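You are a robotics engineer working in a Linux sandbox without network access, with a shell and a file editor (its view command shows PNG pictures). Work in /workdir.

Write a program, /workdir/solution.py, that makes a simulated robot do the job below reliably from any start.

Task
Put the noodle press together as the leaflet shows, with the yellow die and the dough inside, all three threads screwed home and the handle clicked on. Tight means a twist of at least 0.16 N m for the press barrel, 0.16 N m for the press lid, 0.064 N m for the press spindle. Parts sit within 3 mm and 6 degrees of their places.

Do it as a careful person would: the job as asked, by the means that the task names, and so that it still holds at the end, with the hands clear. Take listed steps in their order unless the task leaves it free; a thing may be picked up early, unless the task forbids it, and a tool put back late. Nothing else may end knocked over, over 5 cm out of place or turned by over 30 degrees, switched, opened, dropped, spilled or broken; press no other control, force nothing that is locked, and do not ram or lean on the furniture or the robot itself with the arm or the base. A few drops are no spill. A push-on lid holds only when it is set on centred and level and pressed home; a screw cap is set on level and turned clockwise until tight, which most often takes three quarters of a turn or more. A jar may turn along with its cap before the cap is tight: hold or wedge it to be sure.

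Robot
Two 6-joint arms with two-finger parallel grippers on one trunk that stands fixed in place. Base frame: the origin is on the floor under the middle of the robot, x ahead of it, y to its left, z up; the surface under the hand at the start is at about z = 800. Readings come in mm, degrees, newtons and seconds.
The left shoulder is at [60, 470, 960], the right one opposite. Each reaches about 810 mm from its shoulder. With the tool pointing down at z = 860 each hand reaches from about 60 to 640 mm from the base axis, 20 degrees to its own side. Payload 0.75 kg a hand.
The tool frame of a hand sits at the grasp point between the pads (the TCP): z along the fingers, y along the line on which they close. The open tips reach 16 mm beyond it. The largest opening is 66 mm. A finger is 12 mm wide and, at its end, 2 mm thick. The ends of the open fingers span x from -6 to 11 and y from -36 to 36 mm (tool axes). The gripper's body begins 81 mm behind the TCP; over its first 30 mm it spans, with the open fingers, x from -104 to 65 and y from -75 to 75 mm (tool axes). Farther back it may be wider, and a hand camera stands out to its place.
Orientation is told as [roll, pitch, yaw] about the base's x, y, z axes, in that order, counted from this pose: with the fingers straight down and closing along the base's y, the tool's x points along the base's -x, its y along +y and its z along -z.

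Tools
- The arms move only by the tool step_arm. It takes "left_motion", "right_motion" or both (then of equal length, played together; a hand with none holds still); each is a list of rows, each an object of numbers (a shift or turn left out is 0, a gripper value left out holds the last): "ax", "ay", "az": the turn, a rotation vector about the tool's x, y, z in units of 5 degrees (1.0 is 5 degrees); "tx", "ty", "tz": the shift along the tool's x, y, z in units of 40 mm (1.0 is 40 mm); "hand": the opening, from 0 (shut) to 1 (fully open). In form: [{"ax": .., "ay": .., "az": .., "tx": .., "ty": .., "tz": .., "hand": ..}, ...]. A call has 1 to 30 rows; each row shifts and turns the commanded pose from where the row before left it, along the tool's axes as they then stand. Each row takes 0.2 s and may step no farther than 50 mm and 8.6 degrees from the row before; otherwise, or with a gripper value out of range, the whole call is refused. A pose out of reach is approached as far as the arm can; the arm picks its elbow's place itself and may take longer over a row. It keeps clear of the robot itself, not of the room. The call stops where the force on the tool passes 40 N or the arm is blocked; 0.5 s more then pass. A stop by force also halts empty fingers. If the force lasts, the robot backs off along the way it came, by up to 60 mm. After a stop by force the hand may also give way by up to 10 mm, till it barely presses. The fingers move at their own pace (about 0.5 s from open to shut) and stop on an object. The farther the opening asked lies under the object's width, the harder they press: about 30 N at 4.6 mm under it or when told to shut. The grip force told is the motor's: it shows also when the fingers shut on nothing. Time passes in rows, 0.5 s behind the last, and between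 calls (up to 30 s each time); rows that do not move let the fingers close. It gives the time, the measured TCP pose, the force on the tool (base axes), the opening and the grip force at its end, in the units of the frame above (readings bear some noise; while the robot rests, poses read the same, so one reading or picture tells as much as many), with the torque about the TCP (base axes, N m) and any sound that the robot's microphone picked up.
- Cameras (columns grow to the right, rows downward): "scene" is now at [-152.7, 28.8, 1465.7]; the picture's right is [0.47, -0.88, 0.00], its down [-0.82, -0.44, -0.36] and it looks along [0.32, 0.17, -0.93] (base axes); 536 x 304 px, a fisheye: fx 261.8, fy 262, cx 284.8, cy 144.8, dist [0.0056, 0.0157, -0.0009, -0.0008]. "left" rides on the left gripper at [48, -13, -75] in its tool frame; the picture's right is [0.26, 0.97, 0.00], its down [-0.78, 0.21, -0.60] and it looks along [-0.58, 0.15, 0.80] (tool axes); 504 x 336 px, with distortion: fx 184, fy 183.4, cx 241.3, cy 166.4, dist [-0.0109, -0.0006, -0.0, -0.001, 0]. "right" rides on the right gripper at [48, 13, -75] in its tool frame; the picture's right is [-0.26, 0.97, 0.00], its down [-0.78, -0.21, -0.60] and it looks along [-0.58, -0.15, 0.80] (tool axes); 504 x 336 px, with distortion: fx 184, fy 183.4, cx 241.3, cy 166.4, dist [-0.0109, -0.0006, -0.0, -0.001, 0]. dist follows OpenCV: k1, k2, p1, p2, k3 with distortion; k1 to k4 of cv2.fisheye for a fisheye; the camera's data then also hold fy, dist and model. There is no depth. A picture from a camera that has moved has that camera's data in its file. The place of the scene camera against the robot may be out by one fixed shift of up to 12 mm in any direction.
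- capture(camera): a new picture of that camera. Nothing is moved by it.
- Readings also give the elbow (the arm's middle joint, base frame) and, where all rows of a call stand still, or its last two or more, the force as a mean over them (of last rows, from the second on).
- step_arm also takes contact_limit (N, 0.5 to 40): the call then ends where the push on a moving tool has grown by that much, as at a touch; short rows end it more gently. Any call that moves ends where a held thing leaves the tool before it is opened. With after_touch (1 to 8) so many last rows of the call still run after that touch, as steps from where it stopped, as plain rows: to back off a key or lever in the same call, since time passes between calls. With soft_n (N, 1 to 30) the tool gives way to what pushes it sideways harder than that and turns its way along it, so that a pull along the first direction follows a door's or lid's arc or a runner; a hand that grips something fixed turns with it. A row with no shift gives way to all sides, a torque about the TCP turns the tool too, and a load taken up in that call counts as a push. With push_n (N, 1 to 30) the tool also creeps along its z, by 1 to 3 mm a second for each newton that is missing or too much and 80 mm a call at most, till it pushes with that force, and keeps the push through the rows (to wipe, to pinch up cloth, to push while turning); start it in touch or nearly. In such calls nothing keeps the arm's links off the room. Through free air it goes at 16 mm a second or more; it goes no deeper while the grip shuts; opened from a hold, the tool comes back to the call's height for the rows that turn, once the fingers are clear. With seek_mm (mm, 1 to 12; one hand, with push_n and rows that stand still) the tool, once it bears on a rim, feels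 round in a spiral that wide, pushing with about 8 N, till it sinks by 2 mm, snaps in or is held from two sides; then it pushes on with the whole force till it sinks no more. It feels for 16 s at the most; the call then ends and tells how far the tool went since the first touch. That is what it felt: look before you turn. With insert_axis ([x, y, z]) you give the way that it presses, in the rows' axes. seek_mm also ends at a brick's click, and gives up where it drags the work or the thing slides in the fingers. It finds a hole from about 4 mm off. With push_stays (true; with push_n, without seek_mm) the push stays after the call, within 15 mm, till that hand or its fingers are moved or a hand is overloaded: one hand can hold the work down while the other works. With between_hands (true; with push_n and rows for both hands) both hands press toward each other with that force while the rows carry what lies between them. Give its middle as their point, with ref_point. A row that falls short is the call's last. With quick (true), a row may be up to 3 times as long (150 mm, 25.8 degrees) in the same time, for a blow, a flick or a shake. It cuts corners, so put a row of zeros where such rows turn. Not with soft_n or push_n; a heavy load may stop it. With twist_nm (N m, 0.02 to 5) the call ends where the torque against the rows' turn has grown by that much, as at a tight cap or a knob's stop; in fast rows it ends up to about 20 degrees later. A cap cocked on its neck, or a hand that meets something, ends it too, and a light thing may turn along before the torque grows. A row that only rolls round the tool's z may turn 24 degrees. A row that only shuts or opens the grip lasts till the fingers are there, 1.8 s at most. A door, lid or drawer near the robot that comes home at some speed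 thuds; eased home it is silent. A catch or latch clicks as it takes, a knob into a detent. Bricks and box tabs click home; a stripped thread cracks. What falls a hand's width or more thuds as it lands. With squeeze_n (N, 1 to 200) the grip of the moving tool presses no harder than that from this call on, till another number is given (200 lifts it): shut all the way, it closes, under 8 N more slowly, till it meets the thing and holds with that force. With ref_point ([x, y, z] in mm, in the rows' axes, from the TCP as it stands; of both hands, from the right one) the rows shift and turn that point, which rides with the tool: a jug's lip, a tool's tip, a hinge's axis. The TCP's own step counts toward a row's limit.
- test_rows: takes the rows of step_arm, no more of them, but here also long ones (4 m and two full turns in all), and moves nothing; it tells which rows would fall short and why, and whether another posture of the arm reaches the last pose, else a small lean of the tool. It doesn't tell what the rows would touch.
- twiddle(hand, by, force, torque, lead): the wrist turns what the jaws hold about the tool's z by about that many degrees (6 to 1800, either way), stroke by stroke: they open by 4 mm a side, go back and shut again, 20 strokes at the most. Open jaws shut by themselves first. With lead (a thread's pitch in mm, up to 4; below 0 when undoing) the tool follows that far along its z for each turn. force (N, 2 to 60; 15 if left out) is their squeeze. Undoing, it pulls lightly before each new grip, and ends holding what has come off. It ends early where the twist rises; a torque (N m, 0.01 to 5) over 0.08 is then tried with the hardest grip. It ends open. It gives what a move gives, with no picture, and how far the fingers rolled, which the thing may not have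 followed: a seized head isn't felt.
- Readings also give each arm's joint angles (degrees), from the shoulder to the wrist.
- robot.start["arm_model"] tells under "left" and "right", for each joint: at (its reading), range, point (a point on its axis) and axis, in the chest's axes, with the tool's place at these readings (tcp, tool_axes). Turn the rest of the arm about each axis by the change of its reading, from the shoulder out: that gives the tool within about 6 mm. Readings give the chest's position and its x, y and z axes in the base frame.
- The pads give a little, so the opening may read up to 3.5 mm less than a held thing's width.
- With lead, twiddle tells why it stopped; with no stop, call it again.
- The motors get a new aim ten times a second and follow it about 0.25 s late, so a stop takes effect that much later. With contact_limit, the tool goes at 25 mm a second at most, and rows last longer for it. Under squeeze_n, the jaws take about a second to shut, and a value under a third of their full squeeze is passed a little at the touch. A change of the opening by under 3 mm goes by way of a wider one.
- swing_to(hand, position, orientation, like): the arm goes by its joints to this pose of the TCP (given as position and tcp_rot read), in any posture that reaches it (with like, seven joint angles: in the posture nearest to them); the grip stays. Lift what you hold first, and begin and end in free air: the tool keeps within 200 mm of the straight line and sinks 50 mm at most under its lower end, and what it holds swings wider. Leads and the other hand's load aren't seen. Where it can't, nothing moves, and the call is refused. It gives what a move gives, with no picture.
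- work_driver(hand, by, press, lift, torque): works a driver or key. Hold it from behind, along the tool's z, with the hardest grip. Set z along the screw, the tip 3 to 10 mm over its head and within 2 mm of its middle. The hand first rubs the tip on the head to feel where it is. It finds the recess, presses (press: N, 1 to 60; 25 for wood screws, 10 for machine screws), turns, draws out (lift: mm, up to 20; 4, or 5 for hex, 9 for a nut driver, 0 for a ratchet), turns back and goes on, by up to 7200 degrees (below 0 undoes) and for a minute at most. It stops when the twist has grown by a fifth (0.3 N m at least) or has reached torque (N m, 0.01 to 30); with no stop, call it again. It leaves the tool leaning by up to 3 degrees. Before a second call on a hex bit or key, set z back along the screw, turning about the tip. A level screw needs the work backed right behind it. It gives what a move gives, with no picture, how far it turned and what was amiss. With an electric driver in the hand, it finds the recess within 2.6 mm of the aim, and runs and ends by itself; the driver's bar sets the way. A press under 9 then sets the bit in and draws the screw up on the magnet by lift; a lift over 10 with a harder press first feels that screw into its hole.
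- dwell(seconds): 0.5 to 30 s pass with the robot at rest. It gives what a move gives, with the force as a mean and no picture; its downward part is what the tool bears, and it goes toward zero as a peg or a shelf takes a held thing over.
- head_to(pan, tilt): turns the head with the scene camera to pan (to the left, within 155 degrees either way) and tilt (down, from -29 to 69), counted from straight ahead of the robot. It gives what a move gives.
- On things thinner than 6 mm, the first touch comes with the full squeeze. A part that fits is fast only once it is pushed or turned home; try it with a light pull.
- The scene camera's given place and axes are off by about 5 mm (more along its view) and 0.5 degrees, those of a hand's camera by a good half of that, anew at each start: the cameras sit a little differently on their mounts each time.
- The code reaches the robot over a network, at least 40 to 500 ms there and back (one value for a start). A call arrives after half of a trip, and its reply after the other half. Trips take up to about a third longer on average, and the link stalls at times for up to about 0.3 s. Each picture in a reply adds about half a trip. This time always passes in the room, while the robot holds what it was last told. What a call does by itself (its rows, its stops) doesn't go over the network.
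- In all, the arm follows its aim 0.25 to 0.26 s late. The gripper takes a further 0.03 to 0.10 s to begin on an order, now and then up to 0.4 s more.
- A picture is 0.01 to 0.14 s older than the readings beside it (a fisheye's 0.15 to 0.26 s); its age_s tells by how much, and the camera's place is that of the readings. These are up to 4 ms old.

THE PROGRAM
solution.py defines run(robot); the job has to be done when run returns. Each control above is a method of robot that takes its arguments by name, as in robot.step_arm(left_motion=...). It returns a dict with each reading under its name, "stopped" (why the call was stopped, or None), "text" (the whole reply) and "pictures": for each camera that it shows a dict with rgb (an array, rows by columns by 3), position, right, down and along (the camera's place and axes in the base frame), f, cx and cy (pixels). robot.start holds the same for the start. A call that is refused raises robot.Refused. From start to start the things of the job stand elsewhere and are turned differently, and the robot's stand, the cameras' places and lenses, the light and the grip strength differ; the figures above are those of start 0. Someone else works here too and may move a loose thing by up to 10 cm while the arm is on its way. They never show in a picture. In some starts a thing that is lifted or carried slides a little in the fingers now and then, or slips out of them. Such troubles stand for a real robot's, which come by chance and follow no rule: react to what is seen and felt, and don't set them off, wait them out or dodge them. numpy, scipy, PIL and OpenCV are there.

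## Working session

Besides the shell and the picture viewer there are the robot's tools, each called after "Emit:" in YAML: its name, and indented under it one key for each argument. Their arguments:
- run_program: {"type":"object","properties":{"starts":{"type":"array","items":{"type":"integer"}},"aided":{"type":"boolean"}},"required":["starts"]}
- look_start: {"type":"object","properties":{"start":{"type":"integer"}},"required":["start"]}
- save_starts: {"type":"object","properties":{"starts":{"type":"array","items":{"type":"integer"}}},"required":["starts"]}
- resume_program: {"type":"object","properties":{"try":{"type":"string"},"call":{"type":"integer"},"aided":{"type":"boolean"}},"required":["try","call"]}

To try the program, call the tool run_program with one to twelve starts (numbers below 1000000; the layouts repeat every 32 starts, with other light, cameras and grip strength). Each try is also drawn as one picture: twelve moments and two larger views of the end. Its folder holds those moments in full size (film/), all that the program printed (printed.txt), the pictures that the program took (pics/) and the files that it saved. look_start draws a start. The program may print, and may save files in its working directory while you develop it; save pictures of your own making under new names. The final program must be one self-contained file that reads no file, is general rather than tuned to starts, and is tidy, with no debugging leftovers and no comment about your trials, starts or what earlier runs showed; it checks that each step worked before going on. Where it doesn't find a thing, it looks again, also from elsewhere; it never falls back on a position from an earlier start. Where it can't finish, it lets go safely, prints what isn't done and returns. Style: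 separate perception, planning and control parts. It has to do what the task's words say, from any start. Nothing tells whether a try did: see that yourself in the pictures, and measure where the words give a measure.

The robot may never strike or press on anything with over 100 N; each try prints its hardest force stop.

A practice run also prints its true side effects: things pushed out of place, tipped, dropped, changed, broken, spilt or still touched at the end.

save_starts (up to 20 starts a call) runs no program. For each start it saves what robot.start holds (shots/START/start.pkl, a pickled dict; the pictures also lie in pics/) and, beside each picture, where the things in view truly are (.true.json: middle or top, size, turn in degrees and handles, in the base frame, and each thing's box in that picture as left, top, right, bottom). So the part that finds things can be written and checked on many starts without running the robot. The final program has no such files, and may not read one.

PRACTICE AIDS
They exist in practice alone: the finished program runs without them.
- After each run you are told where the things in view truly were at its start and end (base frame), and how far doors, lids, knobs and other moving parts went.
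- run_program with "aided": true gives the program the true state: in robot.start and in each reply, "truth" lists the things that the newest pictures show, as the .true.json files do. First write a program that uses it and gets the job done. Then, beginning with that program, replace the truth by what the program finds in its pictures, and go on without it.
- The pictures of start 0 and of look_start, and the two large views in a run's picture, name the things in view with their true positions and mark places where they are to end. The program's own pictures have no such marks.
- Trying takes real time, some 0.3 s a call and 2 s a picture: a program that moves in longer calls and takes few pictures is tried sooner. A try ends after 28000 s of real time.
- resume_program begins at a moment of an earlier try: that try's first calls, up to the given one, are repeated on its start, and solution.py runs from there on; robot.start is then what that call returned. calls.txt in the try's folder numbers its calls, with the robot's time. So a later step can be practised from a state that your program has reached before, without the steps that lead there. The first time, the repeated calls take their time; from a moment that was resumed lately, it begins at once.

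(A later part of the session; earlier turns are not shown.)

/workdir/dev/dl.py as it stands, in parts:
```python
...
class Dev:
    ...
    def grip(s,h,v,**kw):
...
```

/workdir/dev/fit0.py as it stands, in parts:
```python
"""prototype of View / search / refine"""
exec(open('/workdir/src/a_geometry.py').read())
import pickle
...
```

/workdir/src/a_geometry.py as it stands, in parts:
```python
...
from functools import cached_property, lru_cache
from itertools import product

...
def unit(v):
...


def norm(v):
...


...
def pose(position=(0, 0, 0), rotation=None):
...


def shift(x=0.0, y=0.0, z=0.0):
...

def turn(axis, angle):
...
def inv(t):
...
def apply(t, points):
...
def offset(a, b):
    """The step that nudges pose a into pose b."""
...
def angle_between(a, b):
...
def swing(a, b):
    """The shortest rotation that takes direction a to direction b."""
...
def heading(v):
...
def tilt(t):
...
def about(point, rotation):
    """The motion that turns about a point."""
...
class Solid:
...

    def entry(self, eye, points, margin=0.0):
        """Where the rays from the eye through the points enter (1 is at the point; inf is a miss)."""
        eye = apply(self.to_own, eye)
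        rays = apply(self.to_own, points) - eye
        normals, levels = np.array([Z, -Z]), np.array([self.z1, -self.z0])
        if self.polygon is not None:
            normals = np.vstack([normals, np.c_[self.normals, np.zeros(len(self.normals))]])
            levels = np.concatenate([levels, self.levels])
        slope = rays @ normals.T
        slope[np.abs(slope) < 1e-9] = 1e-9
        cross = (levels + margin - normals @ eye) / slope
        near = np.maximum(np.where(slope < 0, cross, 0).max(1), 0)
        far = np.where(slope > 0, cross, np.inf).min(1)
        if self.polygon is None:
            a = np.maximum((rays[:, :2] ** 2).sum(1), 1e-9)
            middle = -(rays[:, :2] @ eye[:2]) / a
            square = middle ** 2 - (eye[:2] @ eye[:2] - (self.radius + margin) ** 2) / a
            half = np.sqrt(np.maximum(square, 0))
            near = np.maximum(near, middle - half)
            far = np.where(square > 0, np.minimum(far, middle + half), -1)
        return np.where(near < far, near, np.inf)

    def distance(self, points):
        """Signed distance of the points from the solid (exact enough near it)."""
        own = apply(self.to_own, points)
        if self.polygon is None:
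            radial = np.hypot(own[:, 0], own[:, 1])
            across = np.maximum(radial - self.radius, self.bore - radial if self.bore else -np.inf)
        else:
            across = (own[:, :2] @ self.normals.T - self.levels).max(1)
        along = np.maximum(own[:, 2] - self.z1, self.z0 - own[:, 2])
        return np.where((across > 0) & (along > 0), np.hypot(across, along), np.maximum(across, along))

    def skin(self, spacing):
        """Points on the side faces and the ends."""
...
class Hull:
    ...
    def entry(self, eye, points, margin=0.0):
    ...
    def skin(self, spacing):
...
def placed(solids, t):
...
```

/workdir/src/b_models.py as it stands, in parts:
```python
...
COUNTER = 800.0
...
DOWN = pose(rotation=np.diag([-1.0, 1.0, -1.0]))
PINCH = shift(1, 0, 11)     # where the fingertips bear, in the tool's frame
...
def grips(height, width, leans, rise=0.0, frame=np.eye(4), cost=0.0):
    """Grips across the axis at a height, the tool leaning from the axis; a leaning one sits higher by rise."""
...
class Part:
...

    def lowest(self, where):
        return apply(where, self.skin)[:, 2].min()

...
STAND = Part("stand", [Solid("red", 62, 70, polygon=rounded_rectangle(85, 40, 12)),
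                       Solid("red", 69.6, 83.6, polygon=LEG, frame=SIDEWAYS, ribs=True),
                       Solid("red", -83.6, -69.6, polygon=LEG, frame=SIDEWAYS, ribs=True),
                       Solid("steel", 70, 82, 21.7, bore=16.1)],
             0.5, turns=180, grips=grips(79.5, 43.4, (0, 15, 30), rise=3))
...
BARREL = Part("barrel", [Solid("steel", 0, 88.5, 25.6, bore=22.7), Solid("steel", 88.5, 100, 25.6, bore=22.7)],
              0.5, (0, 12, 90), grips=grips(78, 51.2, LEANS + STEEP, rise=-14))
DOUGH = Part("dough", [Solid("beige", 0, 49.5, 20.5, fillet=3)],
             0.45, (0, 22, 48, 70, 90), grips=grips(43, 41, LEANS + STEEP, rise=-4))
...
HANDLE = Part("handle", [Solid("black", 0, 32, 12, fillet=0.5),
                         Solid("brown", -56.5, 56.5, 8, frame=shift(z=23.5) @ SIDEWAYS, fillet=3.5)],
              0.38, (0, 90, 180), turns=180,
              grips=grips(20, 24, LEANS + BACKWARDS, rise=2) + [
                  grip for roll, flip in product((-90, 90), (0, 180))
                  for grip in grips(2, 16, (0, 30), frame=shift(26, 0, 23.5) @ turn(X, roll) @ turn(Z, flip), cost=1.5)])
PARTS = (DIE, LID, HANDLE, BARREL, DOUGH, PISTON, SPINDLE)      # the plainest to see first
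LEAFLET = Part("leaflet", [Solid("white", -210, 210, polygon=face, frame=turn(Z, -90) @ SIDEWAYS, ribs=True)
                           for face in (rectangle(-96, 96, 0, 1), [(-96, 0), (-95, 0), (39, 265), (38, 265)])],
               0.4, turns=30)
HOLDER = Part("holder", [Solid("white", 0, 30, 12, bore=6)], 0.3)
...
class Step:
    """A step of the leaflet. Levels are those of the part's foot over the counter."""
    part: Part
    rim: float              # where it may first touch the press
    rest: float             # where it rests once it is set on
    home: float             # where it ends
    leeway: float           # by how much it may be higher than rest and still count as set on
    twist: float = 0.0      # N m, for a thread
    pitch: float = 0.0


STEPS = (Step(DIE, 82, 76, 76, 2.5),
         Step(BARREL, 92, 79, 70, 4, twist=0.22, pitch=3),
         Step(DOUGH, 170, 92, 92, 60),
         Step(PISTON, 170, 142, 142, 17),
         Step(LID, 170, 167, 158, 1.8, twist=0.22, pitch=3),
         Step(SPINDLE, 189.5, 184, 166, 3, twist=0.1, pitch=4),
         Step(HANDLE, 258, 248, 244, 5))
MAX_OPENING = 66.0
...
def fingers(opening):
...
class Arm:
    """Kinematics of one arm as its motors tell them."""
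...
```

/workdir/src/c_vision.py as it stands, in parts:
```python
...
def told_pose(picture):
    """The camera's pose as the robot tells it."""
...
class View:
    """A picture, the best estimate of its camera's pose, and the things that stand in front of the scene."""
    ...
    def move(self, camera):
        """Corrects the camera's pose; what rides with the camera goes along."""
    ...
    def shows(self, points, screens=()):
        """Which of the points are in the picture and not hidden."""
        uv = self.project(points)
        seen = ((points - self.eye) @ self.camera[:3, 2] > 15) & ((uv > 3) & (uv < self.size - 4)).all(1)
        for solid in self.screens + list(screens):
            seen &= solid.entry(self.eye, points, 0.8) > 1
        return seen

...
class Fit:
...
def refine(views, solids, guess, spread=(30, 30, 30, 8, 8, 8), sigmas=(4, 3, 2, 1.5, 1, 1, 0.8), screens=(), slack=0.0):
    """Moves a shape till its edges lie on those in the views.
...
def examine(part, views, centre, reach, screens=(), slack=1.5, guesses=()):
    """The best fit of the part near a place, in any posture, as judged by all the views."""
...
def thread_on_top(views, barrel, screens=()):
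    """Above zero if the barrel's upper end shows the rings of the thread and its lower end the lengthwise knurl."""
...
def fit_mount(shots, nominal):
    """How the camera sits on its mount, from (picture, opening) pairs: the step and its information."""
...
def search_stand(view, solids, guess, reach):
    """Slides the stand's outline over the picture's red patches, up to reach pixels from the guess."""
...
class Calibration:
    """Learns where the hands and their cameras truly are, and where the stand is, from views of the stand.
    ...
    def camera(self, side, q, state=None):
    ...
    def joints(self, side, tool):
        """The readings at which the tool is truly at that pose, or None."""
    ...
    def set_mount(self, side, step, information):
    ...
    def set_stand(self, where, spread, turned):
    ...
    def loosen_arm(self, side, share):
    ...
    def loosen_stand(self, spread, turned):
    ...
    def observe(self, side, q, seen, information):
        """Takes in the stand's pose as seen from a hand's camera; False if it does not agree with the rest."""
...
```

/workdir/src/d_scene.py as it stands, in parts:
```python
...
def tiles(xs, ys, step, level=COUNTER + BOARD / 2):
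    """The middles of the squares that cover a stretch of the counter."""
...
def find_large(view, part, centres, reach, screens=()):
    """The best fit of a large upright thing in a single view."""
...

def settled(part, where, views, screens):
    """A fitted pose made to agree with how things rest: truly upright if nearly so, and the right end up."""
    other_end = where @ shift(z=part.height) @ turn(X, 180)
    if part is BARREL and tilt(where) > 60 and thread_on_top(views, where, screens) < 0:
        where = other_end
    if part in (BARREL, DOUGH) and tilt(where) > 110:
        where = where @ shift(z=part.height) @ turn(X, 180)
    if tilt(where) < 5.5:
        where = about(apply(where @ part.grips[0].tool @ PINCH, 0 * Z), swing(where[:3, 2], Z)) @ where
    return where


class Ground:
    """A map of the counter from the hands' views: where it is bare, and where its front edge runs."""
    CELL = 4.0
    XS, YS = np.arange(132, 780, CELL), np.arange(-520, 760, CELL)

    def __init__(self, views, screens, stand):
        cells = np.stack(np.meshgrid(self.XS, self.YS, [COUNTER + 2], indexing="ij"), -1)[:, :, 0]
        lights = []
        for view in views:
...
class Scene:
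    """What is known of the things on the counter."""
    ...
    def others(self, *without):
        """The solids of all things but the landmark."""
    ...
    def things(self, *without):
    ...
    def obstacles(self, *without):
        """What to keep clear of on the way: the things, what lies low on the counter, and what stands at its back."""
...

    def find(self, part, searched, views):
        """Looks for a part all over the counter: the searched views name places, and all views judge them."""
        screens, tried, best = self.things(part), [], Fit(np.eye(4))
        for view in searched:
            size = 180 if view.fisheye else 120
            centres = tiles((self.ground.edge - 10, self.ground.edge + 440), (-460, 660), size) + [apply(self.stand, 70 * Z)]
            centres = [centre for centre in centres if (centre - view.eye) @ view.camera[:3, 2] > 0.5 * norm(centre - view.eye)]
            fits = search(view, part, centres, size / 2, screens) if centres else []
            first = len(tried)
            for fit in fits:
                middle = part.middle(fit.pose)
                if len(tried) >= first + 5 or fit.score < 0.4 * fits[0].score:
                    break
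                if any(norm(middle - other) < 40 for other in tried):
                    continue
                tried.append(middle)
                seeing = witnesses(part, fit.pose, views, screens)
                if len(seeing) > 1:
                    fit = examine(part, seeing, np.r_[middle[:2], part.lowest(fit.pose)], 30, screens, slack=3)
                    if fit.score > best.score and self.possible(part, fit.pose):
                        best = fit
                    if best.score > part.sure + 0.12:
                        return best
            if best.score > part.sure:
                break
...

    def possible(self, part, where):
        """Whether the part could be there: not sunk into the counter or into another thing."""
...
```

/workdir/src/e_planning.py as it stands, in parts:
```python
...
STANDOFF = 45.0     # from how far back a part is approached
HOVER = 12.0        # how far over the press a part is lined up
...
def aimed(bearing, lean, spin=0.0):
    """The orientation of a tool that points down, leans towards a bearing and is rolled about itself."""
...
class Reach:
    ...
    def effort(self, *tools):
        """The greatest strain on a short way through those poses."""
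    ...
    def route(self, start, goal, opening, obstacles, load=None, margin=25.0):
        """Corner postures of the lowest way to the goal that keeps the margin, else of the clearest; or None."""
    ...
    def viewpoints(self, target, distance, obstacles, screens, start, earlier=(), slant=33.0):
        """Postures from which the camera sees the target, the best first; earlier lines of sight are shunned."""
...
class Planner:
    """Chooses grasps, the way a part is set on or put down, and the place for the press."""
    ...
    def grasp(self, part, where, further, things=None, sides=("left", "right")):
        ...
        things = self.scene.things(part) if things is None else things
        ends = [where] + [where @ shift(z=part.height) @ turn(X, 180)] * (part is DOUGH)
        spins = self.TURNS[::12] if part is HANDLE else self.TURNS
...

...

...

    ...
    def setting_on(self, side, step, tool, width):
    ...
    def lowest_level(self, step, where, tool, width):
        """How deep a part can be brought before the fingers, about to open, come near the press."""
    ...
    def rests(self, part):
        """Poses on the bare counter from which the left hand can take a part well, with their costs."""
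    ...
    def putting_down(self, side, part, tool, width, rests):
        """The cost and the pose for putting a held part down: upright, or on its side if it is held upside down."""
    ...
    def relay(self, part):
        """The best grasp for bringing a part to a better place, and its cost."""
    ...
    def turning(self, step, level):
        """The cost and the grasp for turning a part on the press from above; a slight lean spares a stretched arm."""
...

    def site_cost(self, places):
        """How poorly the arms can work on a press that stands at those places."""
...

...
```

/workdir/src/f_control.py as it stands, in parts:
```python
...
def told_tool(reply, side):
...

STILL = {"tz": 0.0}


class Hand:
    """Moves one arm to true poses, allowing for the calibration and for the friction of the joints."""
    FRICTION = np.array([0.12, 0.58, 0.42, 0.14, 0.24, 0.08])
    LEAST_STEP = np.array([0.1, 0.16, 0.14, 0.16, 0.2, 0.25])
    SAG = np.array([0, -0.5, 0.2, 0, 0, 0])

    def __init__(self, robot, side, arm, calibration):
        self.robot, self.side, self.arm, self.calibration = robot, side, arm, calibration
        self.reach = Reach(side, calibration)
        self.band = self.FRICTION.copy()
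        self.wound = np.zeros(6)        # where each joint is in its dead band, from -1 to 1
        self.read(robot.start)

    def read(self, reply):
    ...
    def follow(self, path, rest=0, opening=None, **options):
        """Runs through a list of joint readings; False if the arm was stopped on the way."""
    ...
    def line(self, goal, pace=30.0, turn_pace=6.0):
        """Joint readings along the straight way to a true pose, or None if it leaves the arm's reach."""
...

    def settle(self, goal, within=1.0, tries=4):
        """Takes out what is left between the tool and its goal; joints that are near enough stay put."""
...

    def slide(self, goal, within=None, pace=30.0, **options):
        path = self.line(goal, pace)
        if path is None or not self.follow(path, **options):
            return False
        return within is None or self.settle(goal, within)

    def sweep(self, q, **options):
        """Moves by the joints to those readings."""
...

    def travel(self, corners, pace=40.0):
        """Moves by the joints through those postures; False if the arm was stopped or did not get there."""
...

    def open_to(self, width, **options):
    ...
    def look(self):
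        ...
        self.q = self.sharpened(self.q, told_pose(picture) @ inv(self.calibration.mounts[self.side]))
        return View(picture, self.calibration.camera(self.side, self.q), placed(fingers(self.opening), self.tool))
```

View /workdir/runs/019_start13/film.png

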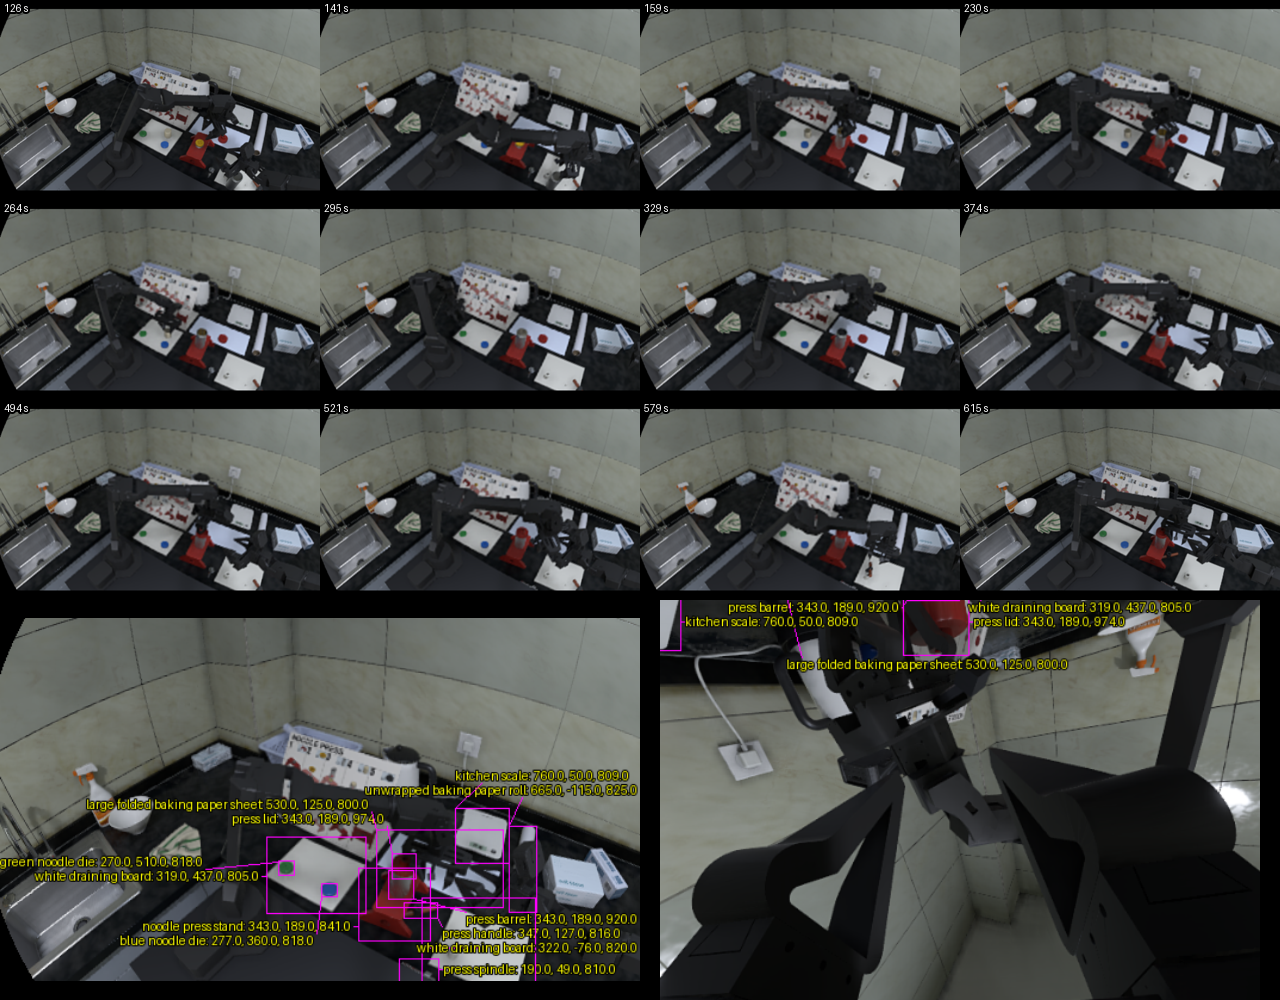

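```bash
cd /workdir; python3 - <<'EOF'
import re
p='src/a_geometry.py'; s=open(p).read()
old=s[s.index('    def entry(self, eye, points, margin=0.0):\n        """Where the rays'):s.index('    def distance(self, points):\n        """Signed')]
new='''    def entry(self, eye, points, margin=0.0, hollow=False):
        """Where the rays from the eye through the points enter (1 is at the point; inf is a miss)."""
        eye = apply(self.to_own, eye)
        rays = apply(self.to_own, points) - eye
        normals, levels = np.array([Z, -Z]), np.array([self.z1, -self.z0])
        if self.polygon is not None:
            normals = np.vstack([normals, np.c_[self.normals, np.zeros(len(self.normals))]])
            levels = np.concatenate([levels, self.levels])
        slope = rays @ normals.T
        slope[np.abs(slope) < 1e-9] = 1e-9
        cross = (levels + margin - normals @ eye) / slope
        near = np.maximum(np.where(slope < 0, cross, 0).max(1), 0)
        far = np.where(slope > 0, cross, np.inf).min(1)
        if self.polygon is None:
            a = np.maximum((rays[:, :2] ** 2).sum(1), 1e-9)
            middle = -(rays[:, :2] @ eye[:2]) / a
            outer, inner = (np.sqrt(np.maximum(middle ** 2 - (eye[:2] @ eye[:2] - radius ** 2) / a, 0))
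                            for radius in (self.radius + margin, self.bore))
            near, far = np.maximum(near, middle - outer), np.minimum(far, middle + outer)
            if hollow:
                near = np.where(np.abs(near - middle) < inner, middle + inner, near)
        return np.where(near < far, near, np.inf)

'''
s=s.replace(old,new)
s=s.replace('''    def entry(self, eye, points, margin=0.0):
        slope = (points - eye)''','''    def entry(self, eye, points, margin=0.0, hollow=False):
        slope = (points - eye)''')
open(p,'w').write(s)

p='src/c_vision.py'; s=open(p).read()
s=s.replace("seen &= solid.entry(self.eye, points, 0.8) > 1","seen &= solid.entry(self.eye, points, 0.8, hollow=True) > 1")
open(p,'w').write(s)

p='src/f_control.py'; s=open(p).read()
s=s.replace('''STILL = {"tz": 0.0}
''','''STILL = {"tz": 0.0}


class Trouble(Exception):
    """Something went wrong that another attempt may mend."""


@dataclass
class Load:
    """A part in a hand."""
    part: Part
    pose: np.ndarray        # in the tool's frame
    width: float
''')
s=s.replace('''        self.read(robot.start)
''','''        self.load = None
        self.read(robot.start)
''')
s=s[:s.index('    def settle(self')]+s[s.index('    def slide(self'):]
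s=s.replace('''    def slide(self, goal, within=None, pace=30.0, **options):
        path = self.line(goal, pace)
        if path is None or not self.follow(path, **options):
            return False
        return within is None or self.settle(goal, within)
''','''    def slide(self, goal, pace=30.0, **options):
        path = self.line(goal, pace)
        return path is not None and self.follow(path, **options)

    def approach(self, goal):
        """Glides in along the tool's axis in ever shorter legs; False if it meets something on the way."""
        if not self.slide(goal @ shift(z=-25), 12):
            return False
        return all(any(self.slide(goal @ shift(z=-gap), 5, contact_limit=limit) for limit in (8, 6)) for gap in (10, 3, 0))

    def withdraw(self, way):
        """Backs off along a way (in the base frame), as far as the arm reaches."""
        for share in (1, 0.75, 0.5, 0.25):
            if self.reach.joints(pose(share * way) @ self.tool) is not None:
                return self.slide(pose(share * way) @ self.tool, 15, rest=1)
        return False

    def press(self, force, rows=2, **options):
        """Pushes straight down with that force."""
        self.call([STILL] * rows, push_n=force, insert_axis=(-self.tool[2, :3]).tolist(), **options)
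        self.wound = np.zeros(6)
        return self.reply

    def twiddle(self, **options):
        self.wound = np.zeros(6)
        return self.read(self.robot.twiddle(hand=self.side, **options))
''')
s=s[:s.index('    def sweep(self')]+s[s.index('    def travel(self'):]
s=s.replace("    LEAST_STEP = np.array([0.1, 0.16, 0.14, 0.16, 0.2, 0.25])\n","")
s=s.replace('''        return View(picture, self.calibration.camera(self.side, self.q), placed(fingers(self.opening), self.tool))
''','''        return View(picture, self.calibration.camera(self.side, self.q), placed(fingers(self.opening), self.tool))
''')
s+='''

class Body:
    """Brings the arms where they are wanted, one at a time, and uses their cameras to keep the scene true."""
    SIDES = {"right": -1, "left": 1}
    FIRST_VIEWS = {"left": ((290, 30), (230, 35), (200, 20), (200, 45), (200, 30)),
                   "right": ((300, 45), (240, 45), (220, 35), (220, 55), (220, 45))}

    def __init__(self, robot):
        self.robot = robot
        reply = robot.dwell(seconds=1)
        arms = {side: Arm(side, robot.start) for side in self.SIDES}
        pictures = {side: robot.capture(camera=side)["pictures"][side] for side in self.SIDES}
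        mounts = {side: inv(told_tool(reply, side)) @ told_pose(pictures[side]) for side in self.SIDES}
        self.calibration = Calibration(arms, mounts)
        for side in self.SIDES:
            self.calibration.set_mount(side, *fit_mount([(pictures[side], reply[side + "_opening"])], mounts[side]))
        self.hands = {side: Hand(robot, side, arms[side], self.calibration) for side in self.SIDES}
        self.scene = Scene(self.calibration)
        self.out = set(self.SIDES)      # the arms that are not parked
        self.head_shift = np.eye(4)

    def go(self, hand, q):
        """Travels to a posture round the things; False if there is no way."""
        load = hand.load and apply(hand.load.pose, hand.load.part.skin[::3])
        corners = q is not None and hand.reach.route(hand.q, q, hand.opening, self.scene.obstacles(), load)
        if corners and not hand.travel(corners):
            raise Trouble("the arm was stopped on its way")
        return bool(corners)

    def reach(self, hand, tool):
        if not self.go(hand, hand.reach.joints(tool)):
            raise Trouble("there is no way for the arm")

    def park(self, but=None):
        for side in sorted(self.out - {but}):
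            self.reach(self.hands[side], pose((270, 470 * self.SIDES[side], 1130), DOWN))
            self.out.remove(side)

    def hand(self, side):
        """The hand of that side, once the other is out of its way."""
        self.park(but=side)
        self.out.add(side)
        return self.hands[side]

    def head_view(self, pan=8):
        self.park()
        self.robot.head_to(pan=pan, tilt=46)
        self.robot.dwell(seconds=0.5)
        picture = self.robot.capture(camera="scene")["pictures"]["scene"]
        return View(picture, self.head_shift @ told_pose(picture))

    def view(self, hand, target, distance, slant=33.0, earlier=(), screens=()):
        """A view of a point, from another side than the earlier views; None if the hand gets to no such place."""
        sights = [unit(target - view.eye) for view in earlier]
        postures = hand.reach.viewpoints(target, distance, self.scene.obstacles(), list(screens), hand.q, sights, slant)
        return hand.look() if any(self.go(hand, q) for q in islice(postures, 4)) else None

    def overview(self, hand):
        """Views of the hand's half of the counter from high up, with the readings at which they were taken."""
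        shots = []
        for y, lean in ((420, -10), (420, 22), (170, 22), (170, -10)):
            if self.go(hand, hand.reach.joints(pose((290, y * self.SIDES[hand.side], 1140), aimed(0, lean)))):
                shots.append((hand.look(), hand.q))
        return shots

    def sight_press(self, hand, view):
        """Finds the press in a hand's newest view and corrects the calibration by it; gives its pose as seen, or None."""
        carried = placed(hand.load.part.solids, hand.tool @ hand.load.pose) if hand.load else []
        fit = self.scene.find_press(view, carried)
        if fit.score < STAND.sure:
            return None
        seen = inv(view.camera) @ fit.pose
        if not self.calibration.observe(hand.side, hand.q, seen, fit.information):
            self.calibration.set_stand(fit.pose, 8, 4)
            self.calibration.loosen_arm(hand.side, 0.3)
            self.calibration.observe(hand.side, hand.q, seen, fit.information)
        view.move(self.calibration.camera(hand.side, hand.q))
        return view.camera @ seen

    def calibrate(self, hand):
        """Views the stand from several sides; gives the views with their readings."""
        shots, sightings = [], 0
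        for distance, slant in self.FIRST_VIEWS[hand.side] * 2:
            view = self.view(hand, apply(self.scene.stand, 70 * Z), distance, slant, [view for view, _ in shots])
            if view is not None:
                shots.append((view, hand.q))
                sightings += self.sight_press(hand, view) is not None
            if sightings == 5:
                return shots
        if sightings < 2:
            raise Trouble(f"the {hand.side} hand's camera does not find the stand")
        return shots

    def survey(self):
        """Finds the stand, calibrates the arms on it, maps the counter and finds the things on it."""
        scene = self.scene
        for pan in (8, -15, 30):
            head = self.head_view(pan)
            stand = find_large(head, STAND, tiles((200, 650), (-300, 600), 150, COUNTER), 75)
            if stand.score > STAND.sure - 0.1:
                break
        else:
            raise Trouble("the stand is not to be seen")
        self.calibration.set_stand(stand.pose, 10, 4)
        leaflet = find_large(head, LEAFLET, tiles((400, 800), (200, 700), 100, COUNTER), 50, scene.things())
        if leaflet.score > LEAFLET.sure:
            scene.places[LEAFLET] = leaflet.pose
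        shots = {side: self.overview(self.hand(side)) + self.calibrate(self.hands[side]) for side in self.SIDES}
        for side in self.SIDES:
            for view, q in shots[side]:
                view.move(self.calibration.camera(side, q))
        views = [view for side in self.SIDES for view, _ in shots[side]]
        if norm(scene.stand[:3, 3] - stand.pose[:3, 3]) < 28:
            self.head_shift = pose(scene.stand[:3, 3] - stand.pose[:3, 3])
            head.move(self.head_shift @ head.camera)
            scene.places = {part: self.head_shift @ where for part, where in scene.places.items()}
        scene.ground = Ground(views, scene.things(), scene.stand)
        scene.take_stock(PARTS + (HOLDER,), [head] + views)

    def search(self, part):
        """Looks for a part all over the counter."""
        views = [self.head_view()] + [view for side in self.SIDES for view, _ in self.overview(self.hand(side))]
        self.scene.take_stock([part], views)
        if part not in self.scene.places:
            raise Trouble(f"the {part.name} is not to be seen")

    def inspect(self, hand, part):
        """Looks closely at a loose part from two sides; gives the views, or None if it is not where it was."""
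        scene, views = self.scene, []
        where = scene.places[part]
        middle, screens = part.middle(where), scene.things(part)
        for distance in (230, 180):
            views += filter(None, [self.view(hand, middle, distance, earlier=views, screens=screens)])
        if not views:
            raise Trouble(f"the camera does not get near the {part.name}")
        for reach in (40, 130):
            fit = examine(part, views, np.r_[middle[:2], max(part.lowest(where), COUNTER)], reach, screens, guesses=[where])
            if fit.score > part.sure and scene.possible(part, fit.pose):
                scene.places[part] = settled(part, fit.pose, views, screens)
                return views if norm(part.middle(fit.pose) - middle) < 35 else None
        del scene.places[part]
        return None
'''
open(p,'w').write(s)

p='src/a_geometry.py'; s=open(p).read()
s=s.replace("from itertools import product","from itertools import islice, product")
open(p,'w').write(s)

p='src/d_scene.py'; s=open(p).read()
s=s.replace('''    def find(self, part, searched, views):
        """Looks for a part all over the counter: the searched views name places, and all views judge them."""
        screens, tried, best = self.things(part), [], Fit(np.eye(4))
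        for view in searched:
''','''    def find_press(self, view, carried):
        """The fit of the landmark in a view; the search widens till it is found."""
        landmark, screens, fits = self.landmark(), self.others() + carried, []
        for guess in (lambda: self.stand, lambda: search_stand(view, STAND.solids, self.stand, 36),
                      lambda: find_large(view, STAND, [self.stand[:3, 3]], 120, carried).pose):
            fits.append(refine([view], landmark, guess(), screens=screens))
            if fits[-1].score > STAND.sure + 0.15:
                break
        return max(fits, key=lambda fit: fit.score)

    def take_stock(self, parts, views):
        for part in parts:
            fit = self.find(part, views)
            if fit.score > part.sure - 0.06:
                self.places[part] = settled(part, fit.pose, views, self.things(part))

    def find(self, part, views):
        """Looks for a part all over the counter: each view in turn names places, and all views judge them."""
        screens, tried, best = self.things(part), [], Fit(np.eye(4))
        for view in views:
''')
s=s.replace('''class Ground:''','''def refit_held(view, part, tool, held):
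    """The fit of a part between the fingers, where it may have slid or swung; its pose is in the tool's frame."""
    solids, fits = placed(part.solids, inv(PINCH) @ held), []
    for slid in [np.eye(4)] + [shift(z=down) @ turn(Y, swung) for down in (0, 7) for swung in (0, -14, 14, -32, 32)][1:]:
        fits.append(refine([view], solids, tool @ PINCH @ slid, (2.5, 0.6, 2.5, 1.5, 4, 1.5), (3, 2, 1.5, 1, 0.8)))
        if fits[0].score > part.sure + 0.1:
            break
    best = max(fits, key=lambda fit: fit.score * (1 if fit is fits[0] else 0.8))
    return Fit(inv(tool) @ best.pose @ inv(PINCH) @ held, best.score, best.share)


class Ground:''')
open(p,'w').write(s)
EOF
cat > src/g_job.py <<'EOF'


# ======================================================================================
# The job
# ======================================================================================

class Job:
    """Goes through the leaflet, checks each step, and tries it again if it failed."""
    ATTEMPTS = 6

    def __init__(self, robot):
        self.robot, self.body = robot, Body(robot)
        self.scene, self.calibration = self.body.scene, self.body.calibration
        self.planner = Planner(self.scene, {side: hand.reach for side, hand in self.body.hands.items()})
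        self.done = []

    def work(self):
        if self.attempt("survey", self.body.survey):
            for step in STEPS:
                if not self.attempt(step.part.name, self.carry_out, step):
                    break
                self.done.append(step)
        self.attempt("clearing the hands", self.let_go)

    def attempt(self, name, action, *arguments):
        for _ in range(self.ATTEMPTS):
            try:
                action(*arguments)
                return True
            except (Trouble, self.robot.Refused) as trouble:
                print(f"{name}: {trouble}")
                self.recover()
        return False

    def recover(self):
        """Notes what was lost from the hands and backs them off."""
        reply = self.robot.dwell(seconds=0.5)
        for side in sorted(self.body.out):
            hand = self.body.hands[side]
            hand.read(reply)
            if hand.load and hand.opening < 3:
                part, where = hand.load.part, hand.tool @ hand.load.pose
                self.scene.places[part], hand.load = shift(z=COUNTER - part.lowest(where)) @ where, None
            if hand.load:
                hand.withdraw(30 * Z)
            else:
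                hand.withdraw(-30 * hand.tool[:3, 2])
                hand.open_to(MAX_OPENING)

    def let_go(self):
        for hand in self.body.hands.values():
            if hand.load:
                self.put_down(hand)
        self.body.park()

    def carry_out(self, step):
        if step.part not in self.scene.fitted:
            hand = next((hand for hand in self.body.hands.values() if hand.load), None)
            if hand is None:
                self.make_room(step)
                hand = self.fetch(step)
            self.set_on(step, hand)
        if step.twist:
            self.screw(step)
        if step.part is HANDLE:
            self.click(step)

    # ---- fetching ----

    def plan_fetch(self, step):
        """The grasp to take a part with, and whether it can be set on with that grasp."""
        cost, grasp = self.planner.direct(step)
        if cost > 3.5:
            first_leg, detour = self.planner.relay(step.part)
            if first_leg + 2 < cost:
                return detour, False
        if grasp is None:
            raise Trouble("there is no way to grasp it")
        return grasp, True

    def fetch(self, step):
        """Gets a part into a hand that can set it on, if need be by way of a better place on the counter."""
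        part = step.part
        for _ in range(6):
            if part not in self.scene.places:
                self.body.search(part)
            middle = part.middle(self.scene.places[part])
            hand = self.body.hand("left" if middle[1] > -20 else "right")
            views = self.body.inspect(hand, part)
            if views:
                grasp, direct = self.plan_fetch(step)
                hand = self.body.hand(grasp.side)
                self.pick(hand, part, grasp, views)
                if direct:
                    return hand
                self.put_down(hand)
        raise Trouble("it does not get into the hand as it should")

    def pick(self, hand, part, grasp, views):
        screens = self.scene.things(part)
        hand.open_to(grasp.opening)
        self.body.reach(hand, grasp.tool @ shift(z=-STANDOFF))
        view = hand.look()
        near = refine([view], part.solids, grasp.where, (6, 6, 6, 2, 2, 2), (6, 4, 3, 2, 1, 0.8), screens)
        if near.score < part.sure - 0.12:
            raise Trouble("it is no longer where it was")
        fit = refine(views + [view], part.solids, near.pose, (5, 5, 5, 4, 4, 4), (3, 2, 1.5, 1, 0.8), screens, slack=3)
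        grasp.where = levelled(part, fit.pose)
        if not hand.approach(grasp.tool):
            self.planner.blocked.append(grasp.tool)
            raise Trouble("the fingers met something on the way to it")
        self.close_on(hand, grasp)
        held = inv(hand.tool) @ grasp.where
        hand.load = Load(part, shift(y=-(held @ grasp.grip.tool @ PINCH)[1, 3]) @ held, grasp.grip.width)
        del self.scene.places[part]
        hand.withdraw(50 * Z)
        self.check_load(hand, hand.look())

    def close_on(self, hand, grasp):
        hand.open_to(0)
        if not -5 < hand.opening - grasp.grip.width < 3:
            self.planner.blocked.append(grasp.tool)
            hand.open_to(grasp.opening)
            raise Trouble("the fingers did not close on it as they should")

    def check_load(self, hand, view):
        """Makes sure that the part is still in the hand, and sees how it sits there."""
        if hand.opening < 3:
            raise Trouble("it slipped out of the fingers")
        fit = refit_held(view, hand.load.part, hand.tool, hand.load.pose)
        if fit.score > 0.25:
            hand.load.pose = fit.pose

    def release(self, hand):
        hand.open_to(hand.load.width + 6)
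        hand.load = None
        hand.withdraw(-STANDOFF * hand.tool[:3, 2])

    def put_down(self, hand):
        load = hand.load
        _, where = self.planner.putting_down(hand.side, load.part, inv(load.pose), load.width, self.planner.rests(load.part))
        if where is None:
            raise Trouble("there is no room to put it down")
        self.body.reach(hand, shift(z=30) @ where @ inv(load.pose))
        self.check_load(hand, hand.look())
        self.lower(hand, where, 12, -10)
        self.scene.places[load.part] = hand.tool @ load.pose
        self.release(hand)

    def lower(self, hand, where, free, end):
        """Brings the held part down till it touches, from free to end above a pose; gives its height over that pose."""
        def height():
            return (inv(where) @ hand.tool @ hand.load.pose)[:3, 3] @ where[2, :3]

        hand.slide(shift(z=free) @ where @ inv(hand.load.pose), 8)
        for _ in range(3):
            before = height()
            if hand.slide(shift(z=end) @ where @ inv(hand.load.pose), 4, contact_limit=4) or before - height() < 1:
                break
        if hand.opening < 3:
            raise Trouble("it slipped out of the fingers")
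        return height()

    # ---- setting on ----

    def line_up(self, step, hand):
        """Holds the part over the press; gives the pose that it would have there at the counter's level."""
        load, part = hand.load, step.part
        for _ in range(3):
            stand = self.scene.stand
            _, where = self.planner.setting_on(hand.side, step, inv(load.pose), load.width)
            if where is None:
                self.put_down(hand)
                raise Trouble("it cannot be set on the way it is held")
            spin = pose(rotation=inv(stand) @ where)
            self.body.reach(hand, stand @ shift(z=step.rim + HOVER + 8) @ spin @ inv(load.pose))
            before = load.pose
            seat = self.sight(hand)
            if norm(seat[:3, 3] - stand[:3, 3]) < 12 and angle_between(before[:3, 2], load.pose[:3, 2]) < 8:
                hand.slide(seat @ shift(z=step.rim + HOVER - 2) @ spin @ inv(load.pose), 8, rest=1)
                return self.sight(hand) @ spin
        raise Trouble("it does not line up with the press")

    def sight(self, hand):
        """Looks at the press, and at the part in the hand if there is one; gives the press's pose."""
        view = hand.look()
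        self.calibration.loosen_stand(0.7, 0.3)
        if hand.load:
            self.check_load(hand, view)
        seat = self.body.sight_press(hand, view)
        if seat is None:
            raise Trouble("the press is not where it was")
        return seat

    def set_on(self, step, hand):
        load = hand.load
        seat = self.line_up(step, hand)
        lowest = self.planner.lowest_level(step, seat, inv(load.pose), load.width)
        end = lowest - 5 * (lowest <= step.rest)
        self.lower(hand, seat, step.rim + 4, end)
        level = (inv(self.sight(hand)) @ hand.tool @ load.pose)[2, 3]
        if level > step.rest + step.leeway:
            hand.press(4, seek_mm=4)
            level = (inv(self.sight(hand)) @ hand.tool @ load.pose)[2, 3]
        if level > step.rest + step.leeway:
            raise Trouble("it does not go on")
        self.scene.fitted[step.part] = shift(z=step.rest) @ pose(rotation=inv(self.scene.stand) @ seat)
        self.release(hand)
        self.check_seat(step, hand)

    def measure(self, step, hand, view):
        """The fit of a part on the press, in the stand's frame."""
        self.calibration.loosen_stand(0.7, 0.5)
        seat = self.body.sight_press(hand, view)
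        return Fit(np.eye(4)) if seat is None else self.scene.find_on_press(step, view, seat)

    def check_seat(self, step, hand):
        """Makes sure that a part sits centred and upright on the press; gives its level."""
        part = step.part
        fit = self.measure(step, hand, hand.look())
        if not step.holds(fit):
            view = self.body.view(hand, apply(self.scene.stand, (step.rim + part.height / 3) * Z), 170,
                                  15 if step.leeway > 10 else 50)
            fit = self.measure(step, hand, view) if view else fit
        if not step.holds(fit):
            self.scene.places[part] = self.scene.stand @ fit.pose
            del self.scene.fitted[part]
            raise Trouble("it does not sit right on the press")
        self.scene.fitted[part] = shift(z=fit.pose[2, 3]) @ turn(Z, heading(fit.pose[:3, 0]))
        return fit.pose[2, 3]

    # ---- fastening ----

    def screw(self, step):
        part, hand = step.part, self.body.hand("left")
        cost, grasp = self.planner.turning(step, self.scene.fitted[part][2, 3])
        if np.isinf(cost):
            raise Trouble("the hand does not get over it to turn it")
        hand.open_to(grasp.opening)
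        back = next(back for back in (STANDOFF, 35, 28, 20, 8) if hand.reach.joints(shift(z=back) @ grasp.tool) is not None)
        self.body.reach(hand, shift(z=back) @ grasp.tool)
        on_stand = inv(self.scene.stand) @ grasp.where
        grasp.where = self.sight(hand) @ on_stand
        if not hand.approach(grasp.tool):
            raise Trouble("the fingers met something on the way to it")
        self.close_on(hand, grasp)
        for _ in range(6):
            reply = hand.twiddle(by=1800, force=25, torque=step.twist, lead=step.pitch)
            if reply["stopped"]:
                break
        hand.open_to(grasp.opening)
        hand.withdraw(STANDOFF * Z)
        self.scene.fitted[part] = shift(z=step.home)
        level = self.check_seat(step, hand)
        if "twist" not in str(reply["stopped"]) or level > step.home + 2.5:
            raise Trouble("it is not yet tight")
        self.scene.fitted[part] = shift(z=step.home)
        self.scene.fast.append(part)

    def click(self, step):
        top = self.scene.stand @ shift(z=self.scene.fitted[HANDLE][2, 3] + HANDLE.height)
        _, (side, tool) = self.planner.pressing(top)
        hand = self.body.hand(side)
        hand.open_to(0)
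        self.body.reach(hand, shift(z=25) @ tool)
        tool = self.sight(hand) @ inv(self.scene.stand) @ tool
        hand.slide(shift(z=8) @ tool, 8)
        hand.slide(shift(z=-4) @ tool, 4, contact_limit=4)
        for force in (10, 18, 28):
            if "click" in hand.press(force, rows=8)["text"]:
                break
        hand.withdraw(35 * Z)
        hand.open_to(MAX_OPENING)
        if self.check_seat(step, hand) > step.home + 2:
            raise Trouble("it has not clicked on")

    def make_room(self, step):
        pass


def run(robot):
    job = Job(robot)
    job.work()
    missing = [step.part.name for step in STEPS if step not in job.done]
    print("Not done: " + ", ".join(missing) if missing else "The press is put together.")
EOF
python3 - <<'EOF'
p='/workdir/src/d_scene.py'; s=open(p).read()
s=s.replace('''def settled(part, where, views, screens):
    """A fitted pose made to agree with how things rest: truly upright if nearly so, and the right end up."""
    other_end = where @ shift(z=part.height) @ turn(X, 180)
    if part is BARREL and tilt(where) > 60 and thread_on_top(views, where, screens) < 0:
        where = other_end
    if part in (BARREL, DOUGH) and tilt(where) > 110:
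        where = where @ shift(z=part.height) @ turn(X, 180)
    if tilt(where) < 5.5:
        where = about(apply(where @ part.grips[0].tool @ PINCH, 0 * Z), swing(where[:3, 2], Z)) @ where
    return where
''','''def levelled(part, where):
    """A pose made truly upright if it is nearly so."""
    return about(apply(where, Z * 0.8 * part.height), swing(where[:3, 2], Z)) @ where if tilt(where) < 5.5 else where


def settled(part, where, views, screens):
    """A fitted pose with the right end up, for the parts whose ends look much alike."""
    if part is BARREL and tilt(where) > 60 and thread_on_top(views, where, screens) < 0:
        where = part.upended(where)
    if part in (BARREL, DOUGH) and tilt(where) > 110:
        where = part.upended(where)
    return levelled(part, where)
''')
s=s.replace('''    def take_stock(self''','''    def find_on_press(self, step, view, seat):
        """The fit of a part that was set on, in the stand's frame; seat is the stand's pose in that view."""
        part, spin = step.part, pose(rotation=self.fitted[step.part])
        screens = placed(self.landmark(), seat) + self.others(*self.fitted)
        levels = np.linspace(step.home, step.rim, int((step.rim - step.home) / 7) + 2)
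        fits = [refine([view], part.solids, seat @ shift(z=level) @ spin, (1.5, 1.5, 4, 3, 3, 10), (3, 2, 1.5, 1, 0.8), screens)
                for level in levels]
        best = max(fits, key=lambda fit: fit.score)
        return Fit(inv(seat) @ best.pose, best.score, best.share)

    def take_stock(self''')
open(p,'w').write(s)
p='/workdir/src/b_models.py'; s=open(p).read()
s=s.replace('''    def lowest(self, where):''','''    def upended(self, where):
        return where @ shift(z=self.height) @ turn(X, 180)

    def lowest(self, where):''')
s=s.replace('''    pitch: float = 0.0

''','''    pitch: float = 0.0

    def holds(self, fit):
        """Whether a fit in the stand's frame shows the part set on: centred, upright and low enough."""
        middle = self.part.middle(fit.pose)
        return (fit.score > 0.25 and norm(middle[:2]) < 4 and tilt(fit.pose) < 8
                and self.home - 5 < fit.pose[2, 3] < self.rest + min(self.leeway, 5) + 1)

''')
open(p,'w').write(s)
p='/workdir/src/e_planning.py'; s=open(p).read()
s=s.replace("ends = [where] + [where @ shift(z=part.height) @ turn(X, 180)] * (part is DOUGH)","ends = [where] + [part.upended(where)] * (part is DOUGH)")
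s=s.replace('''    def site_cost(self''','''    def pressing(self, top):
        """The cost, and the hand and its pose, for pressing on a spot with the shut fingertips."""
        options = []
        for (side, reach), lean, spin in product(self.reaches.items(), (0, 10, 20, 30, 40), (0, 90, -90)):
            tool = pose(top[:3, 3], aimed(heading(top[:3, 3] - reach.arm.shoulder), lean, spin)) @ shift(-3, 0, -17)
            options.append((reach.effort(tool, shift(z=35) @ tool) + lean / 30 + 0.5 * (side == "right"), (side, tool)))
        return min(options, key=lambda option: option[0])

    def site_cost(self''')
open(p,'w').write(s)
EOF
cat > dev/build.py <<'EOF'
"""build.py [final]: writes solution.py; without 'final' the tracing tail is added"""
import glob,sys
s=''.join(open(f).read() for f in sorted(glob.glob('/workdir/src/*.py')))
if 'final' not in sys.argv: s+='\n\n'+open('/workdir/dev/trace.py').read()
open('/workdir/solution.py','w').write(s); print(len(s.splitlines()),'lines')
EOF
cat > dev/trace.py <<'EOF'
# ---- development tracing ----
import pickle,time,os,traceback,builtins
np.set_printoptions(precision=1,suppress=True,linewidth=200)
NAMES={'noodle press stand':'stand','yellow noodle die':'die','dough log':'dough','press piston':'piston','press barrel':'barrel','press lid':'lid','press spindle':'spindle','press handle':'handle'}
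SPY=None
class Spy:
    def __init__(s,robot):
        s._r=robot; s.start=robot.start; s.Refused=robot.Refused; s.f=open('log.txt','w',buffering=1); s.n=0; s.truth={}; s._note(robot.start); s.shots=[]; s.t=0; s.job=None; s.depth=0
    def _note(s,rep):
        for t in rep.get('truth') or []: s.truth[NAMES.get(t['name'],t['name'])]=t
    def p(s,*a): builtins.print(*a,file=s.f)
    def __getattr__(s,name):
        fn=getattr(s._r,name)
        def call(**kw):
            rep=fn(**kw); s._note(rep); s.t=rep.get('t',s.t)
            if name!='test_rows': s.n+=1
            side=kw.get('hand') or ('left' if 'left_motion' in kw else 'right' if 'right_motion' in kw else 'left' if name=='dwell' else None)
            opts={k[:7]:(len(v) if k.endswith('motion') else np.round(v,2).tolist() if isinstance(v,(list,float)) else v) for k,v in kw.items()}
            if side and name!='test_rows':
                ex={k:v for k,v in rep.items() if not k.startswith(('left_','right_','chest','head','left j','right j','stops so','stopped in')) and k not in('text','t','stopped','pictures','truth')}
                s.p(f'  #{s.n}',rep['t'],name[:4],opts,rep[side+'_position'],rep[side+'_tcp_rot'],'F',rep[side+'_ft_force'],'T',rep[side+'_ft_torque'],'o',rep[side+'_opening'],rep[side+'_finger_force'],rep['stopped'] or '',ex or '')
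            elif name=='capture': s.p(f'  #{s.n} capture',kw['camera'],len(s.shots)); s.shots.append(dict(n=s.n,cam=kw['camera'],pic=rep['pictures'][kw['camera']],truth=rep.get('truth'),fits=[]))
            else: s.p(f'  #{s.n}',name,opts)
            return rep
        return call
def print(*a):
    SPY.p('PRINT',SPY.t,*a); builtins.print(f'[{SPY.t:.0f}]',*a)
def TR(part):
    t=SPY.truth.get(part.name)
    return f"T{np.array(t['centre']).astype(int)} t{t['tilt']:.0f} y{t['yaw']:.0f} z{t['foot_top_z'][0]-800:.0f}" if t else ''
def PS(part,w): return f"{part.middle(w)} t{tilt(w):.0f}"
def wrapm(owner,name,after=None,before=None):
    fn=owner[name] if isinstance(owner,dict) else getattr(owner,name)
    def w(*a,**k):
        if before: SPY.p('>',name,before(*a,**k))
        t=time.process_time(); r=fn(*a,**k); t=time.process_time()-t
        if after:
            m=after(r,*a,**k)
            if m is not None: SPY.p(name,m,f'cpu{t:.1f}' if t>.5 else '')
        return r
    if isinstance(owner,dict): owner[name]=w
    else: setattr(owner,name,w)
def keep(name,solids,w,view=None):
    shot=getattr(view,'shot',None) or SPY.shots[-1]
    shot['fits'].append((name,solids,inv(view.camera)@w))
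def _look(r,h):
    r.shot=SPY.shots[-1]; r.shot.update(camera=r.camera,q=h.q,opening=h.opening,tool=h.tool,load=h.load and (h.load.part.name,h.load.pose),places={p.name:w for p,w in SPY.job.scene.places.items()},fitted={p.name:w for p,w in SPY.job.scene.fitted.items()},fast=[p.name for p in SPY.job.scene.fast],stand=SPY.job.scene.stand)
def G(g): return 'none' if g is None else f"{g.side} w{g.grip.width} lean{tilt(g.grip.tool@DOWN):.0f} tool-tilt{tilt(g.tool@DOWN):.0f} hd{heading(g.tool[:3,2]):.0f}"
def _ex(r,part,views,centre,reach,*a,**k):
    if reach==30: return
    for v in views: keep(part.name,part.solids,r.pose,v)
    return f"{part.name} r{reach} s{r.score:.2f} {PS(part,r.pose)} {TR(part)}"
def _refine(r,views,solids,*a,**k):
    who=sys._getframe(2).f_code.co_name
    if who=='pick':
        keep('pick',solids,r.pose,views[-1]); return f"pick n{len(views)} s{r.score:.2f} sh{r.share:.2f} d{offset(a[0],r.pose)}"
import sys
g_=globals()
wrapm(Hand,'look',_look)
wrapm(g_,'examine',_ex)
wrapm(g_,'refine',_refine)
wrapm(g_,'refit_held',lambda r,v,part,tool,held:(keep('held',part.solids,tool@r.pose,v),f"{part.name} s{r.score:.2f} sh{r.share:.2f} d{offset(held,r.pose)} {PS(part,tool@r.pose)} {TR(part)}")[1])
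wrapm(g_,'find_large',lambda r,v,part,*a:f"{part.name} s{r.score:.2f} {r.pose[:3,3]} y{heading(r.pose[:3,0]):.0f}")
wrapm(Scene,'find',lambda r,s,part,v:f"{part.name} s{r.score:.2f} {PS(part,r.pose)} {TR(part)}")
wrapm(Scene,'find_press',lambda r,s,v,c:(keep('press',s.landmark(),r.pose,v),f"s{r.score:.2f} sh{r.share:.2f} d{offset(s.stand@shift(z=80),r.pose@shift(z=80))} at{s.stand[:2,3]} y{heading(s.stand[:3,0]):.1f} {TR(STAND)}")[1])
wrapm(Scene,'find_on_press',lambda r,s,step,v,seat:(keep('on',step.part.solids,seat@r.pose,v),f"{step.part.name} s{r.score:.2f} sh{r.share:.2f} {r.pose[:3,3]} t{tilt(r.pose):.1f} {TR(step.part)}")[1])
wrapm(Calibration,'observe',lambda r,*a:None if r else 'REJECTED')
wrapm(Ground,'__init__',lambda r,s,*a:f"edge {s.edge}")
wrapm(Reach,'route',lambda r,*a,**k:'NO ROUTE' if r is None else f'{len(r)}' if len(r)>1 else None)
wrapm(Planner,'direct',lambda r,*a:f"{r[0]:.2f} {G(r[1])}")
wrapm(Planner,'relay',lambda r,*a:f"{r[0]:.2f} {G(r[1])}")
wrapm(Planner,'turning',lambda r,*a:f"{r[0]:.2f} {G(r[1])}")
wrapm(Planner,'lowest_level',lambda r,*a:f"{r}")
wrapm(Hand,'approach',lambda r,h,goal:f"{r} {offset(goal,h.tool)}")
wrapm(Job,'lower',lambda r,j,h,w,free,end:f"{r:.1f} (to {end:.0f}) rel{(inv(w)@h.tool@h.load.pose)[:3,3]}")
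wrapm(Job,'sight',lambda r,j,h:f"rel{(inv(r)@h.tool@h.load.pose)[:3,3]} t{tilt(inv(r)@h.tool@h.load.pose):.1f}" if h.load else None)
for n_ in ('carry_out','set_on','screw','click'): wrapm(Job,n_,before=lambda j,step,*a:f"{step.part.name} t={SPY.t} cpu={time.process_time():.0f}")
for n_ in ('put_down','recover','release'): wrapm(Job,n_,before=lambda *a:'')
_init=Job.__init__
def _init2(j,robot): _init(j,robot); SPY.job=j
Job.__init__=_init2
_run=run
def run(robot):
    global SPY
    SPY=Spy(robot)
    try: _run(SPY)
    except Exception: SPY.p(traceback.format_exc()); raise
    finally:
        SPY.p('END t',SPY.t,'cpu',time.process_time())
        for s in SPY.shots: s['fits']=[(n,[dict(so.__dict__) for so in sol],w) for n,sol,w in s['fits']]
        pickle.dump(SPY.shots,open('shots.pkl','wb'))
        if SPY.job:
            c=SPY.job.calibration; pickle.dump(dict(state=c.state,cov=c.covariance,mounts=c.mounts,truth=SPY.truth,start={k:v for k,v in robot.start.items() if k!='pictures'},ground=SPY.job.scene.ground and SPY.job.scene.ground.__dict__),open('cal.pkl','wb'))
EOF
python3 dev/build.py; python3 -c "import solution"; python3 -m pyflakes solution.py 2>&1 | head
```

```text
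2165 lines
python3.13: No module named pyflakes
```

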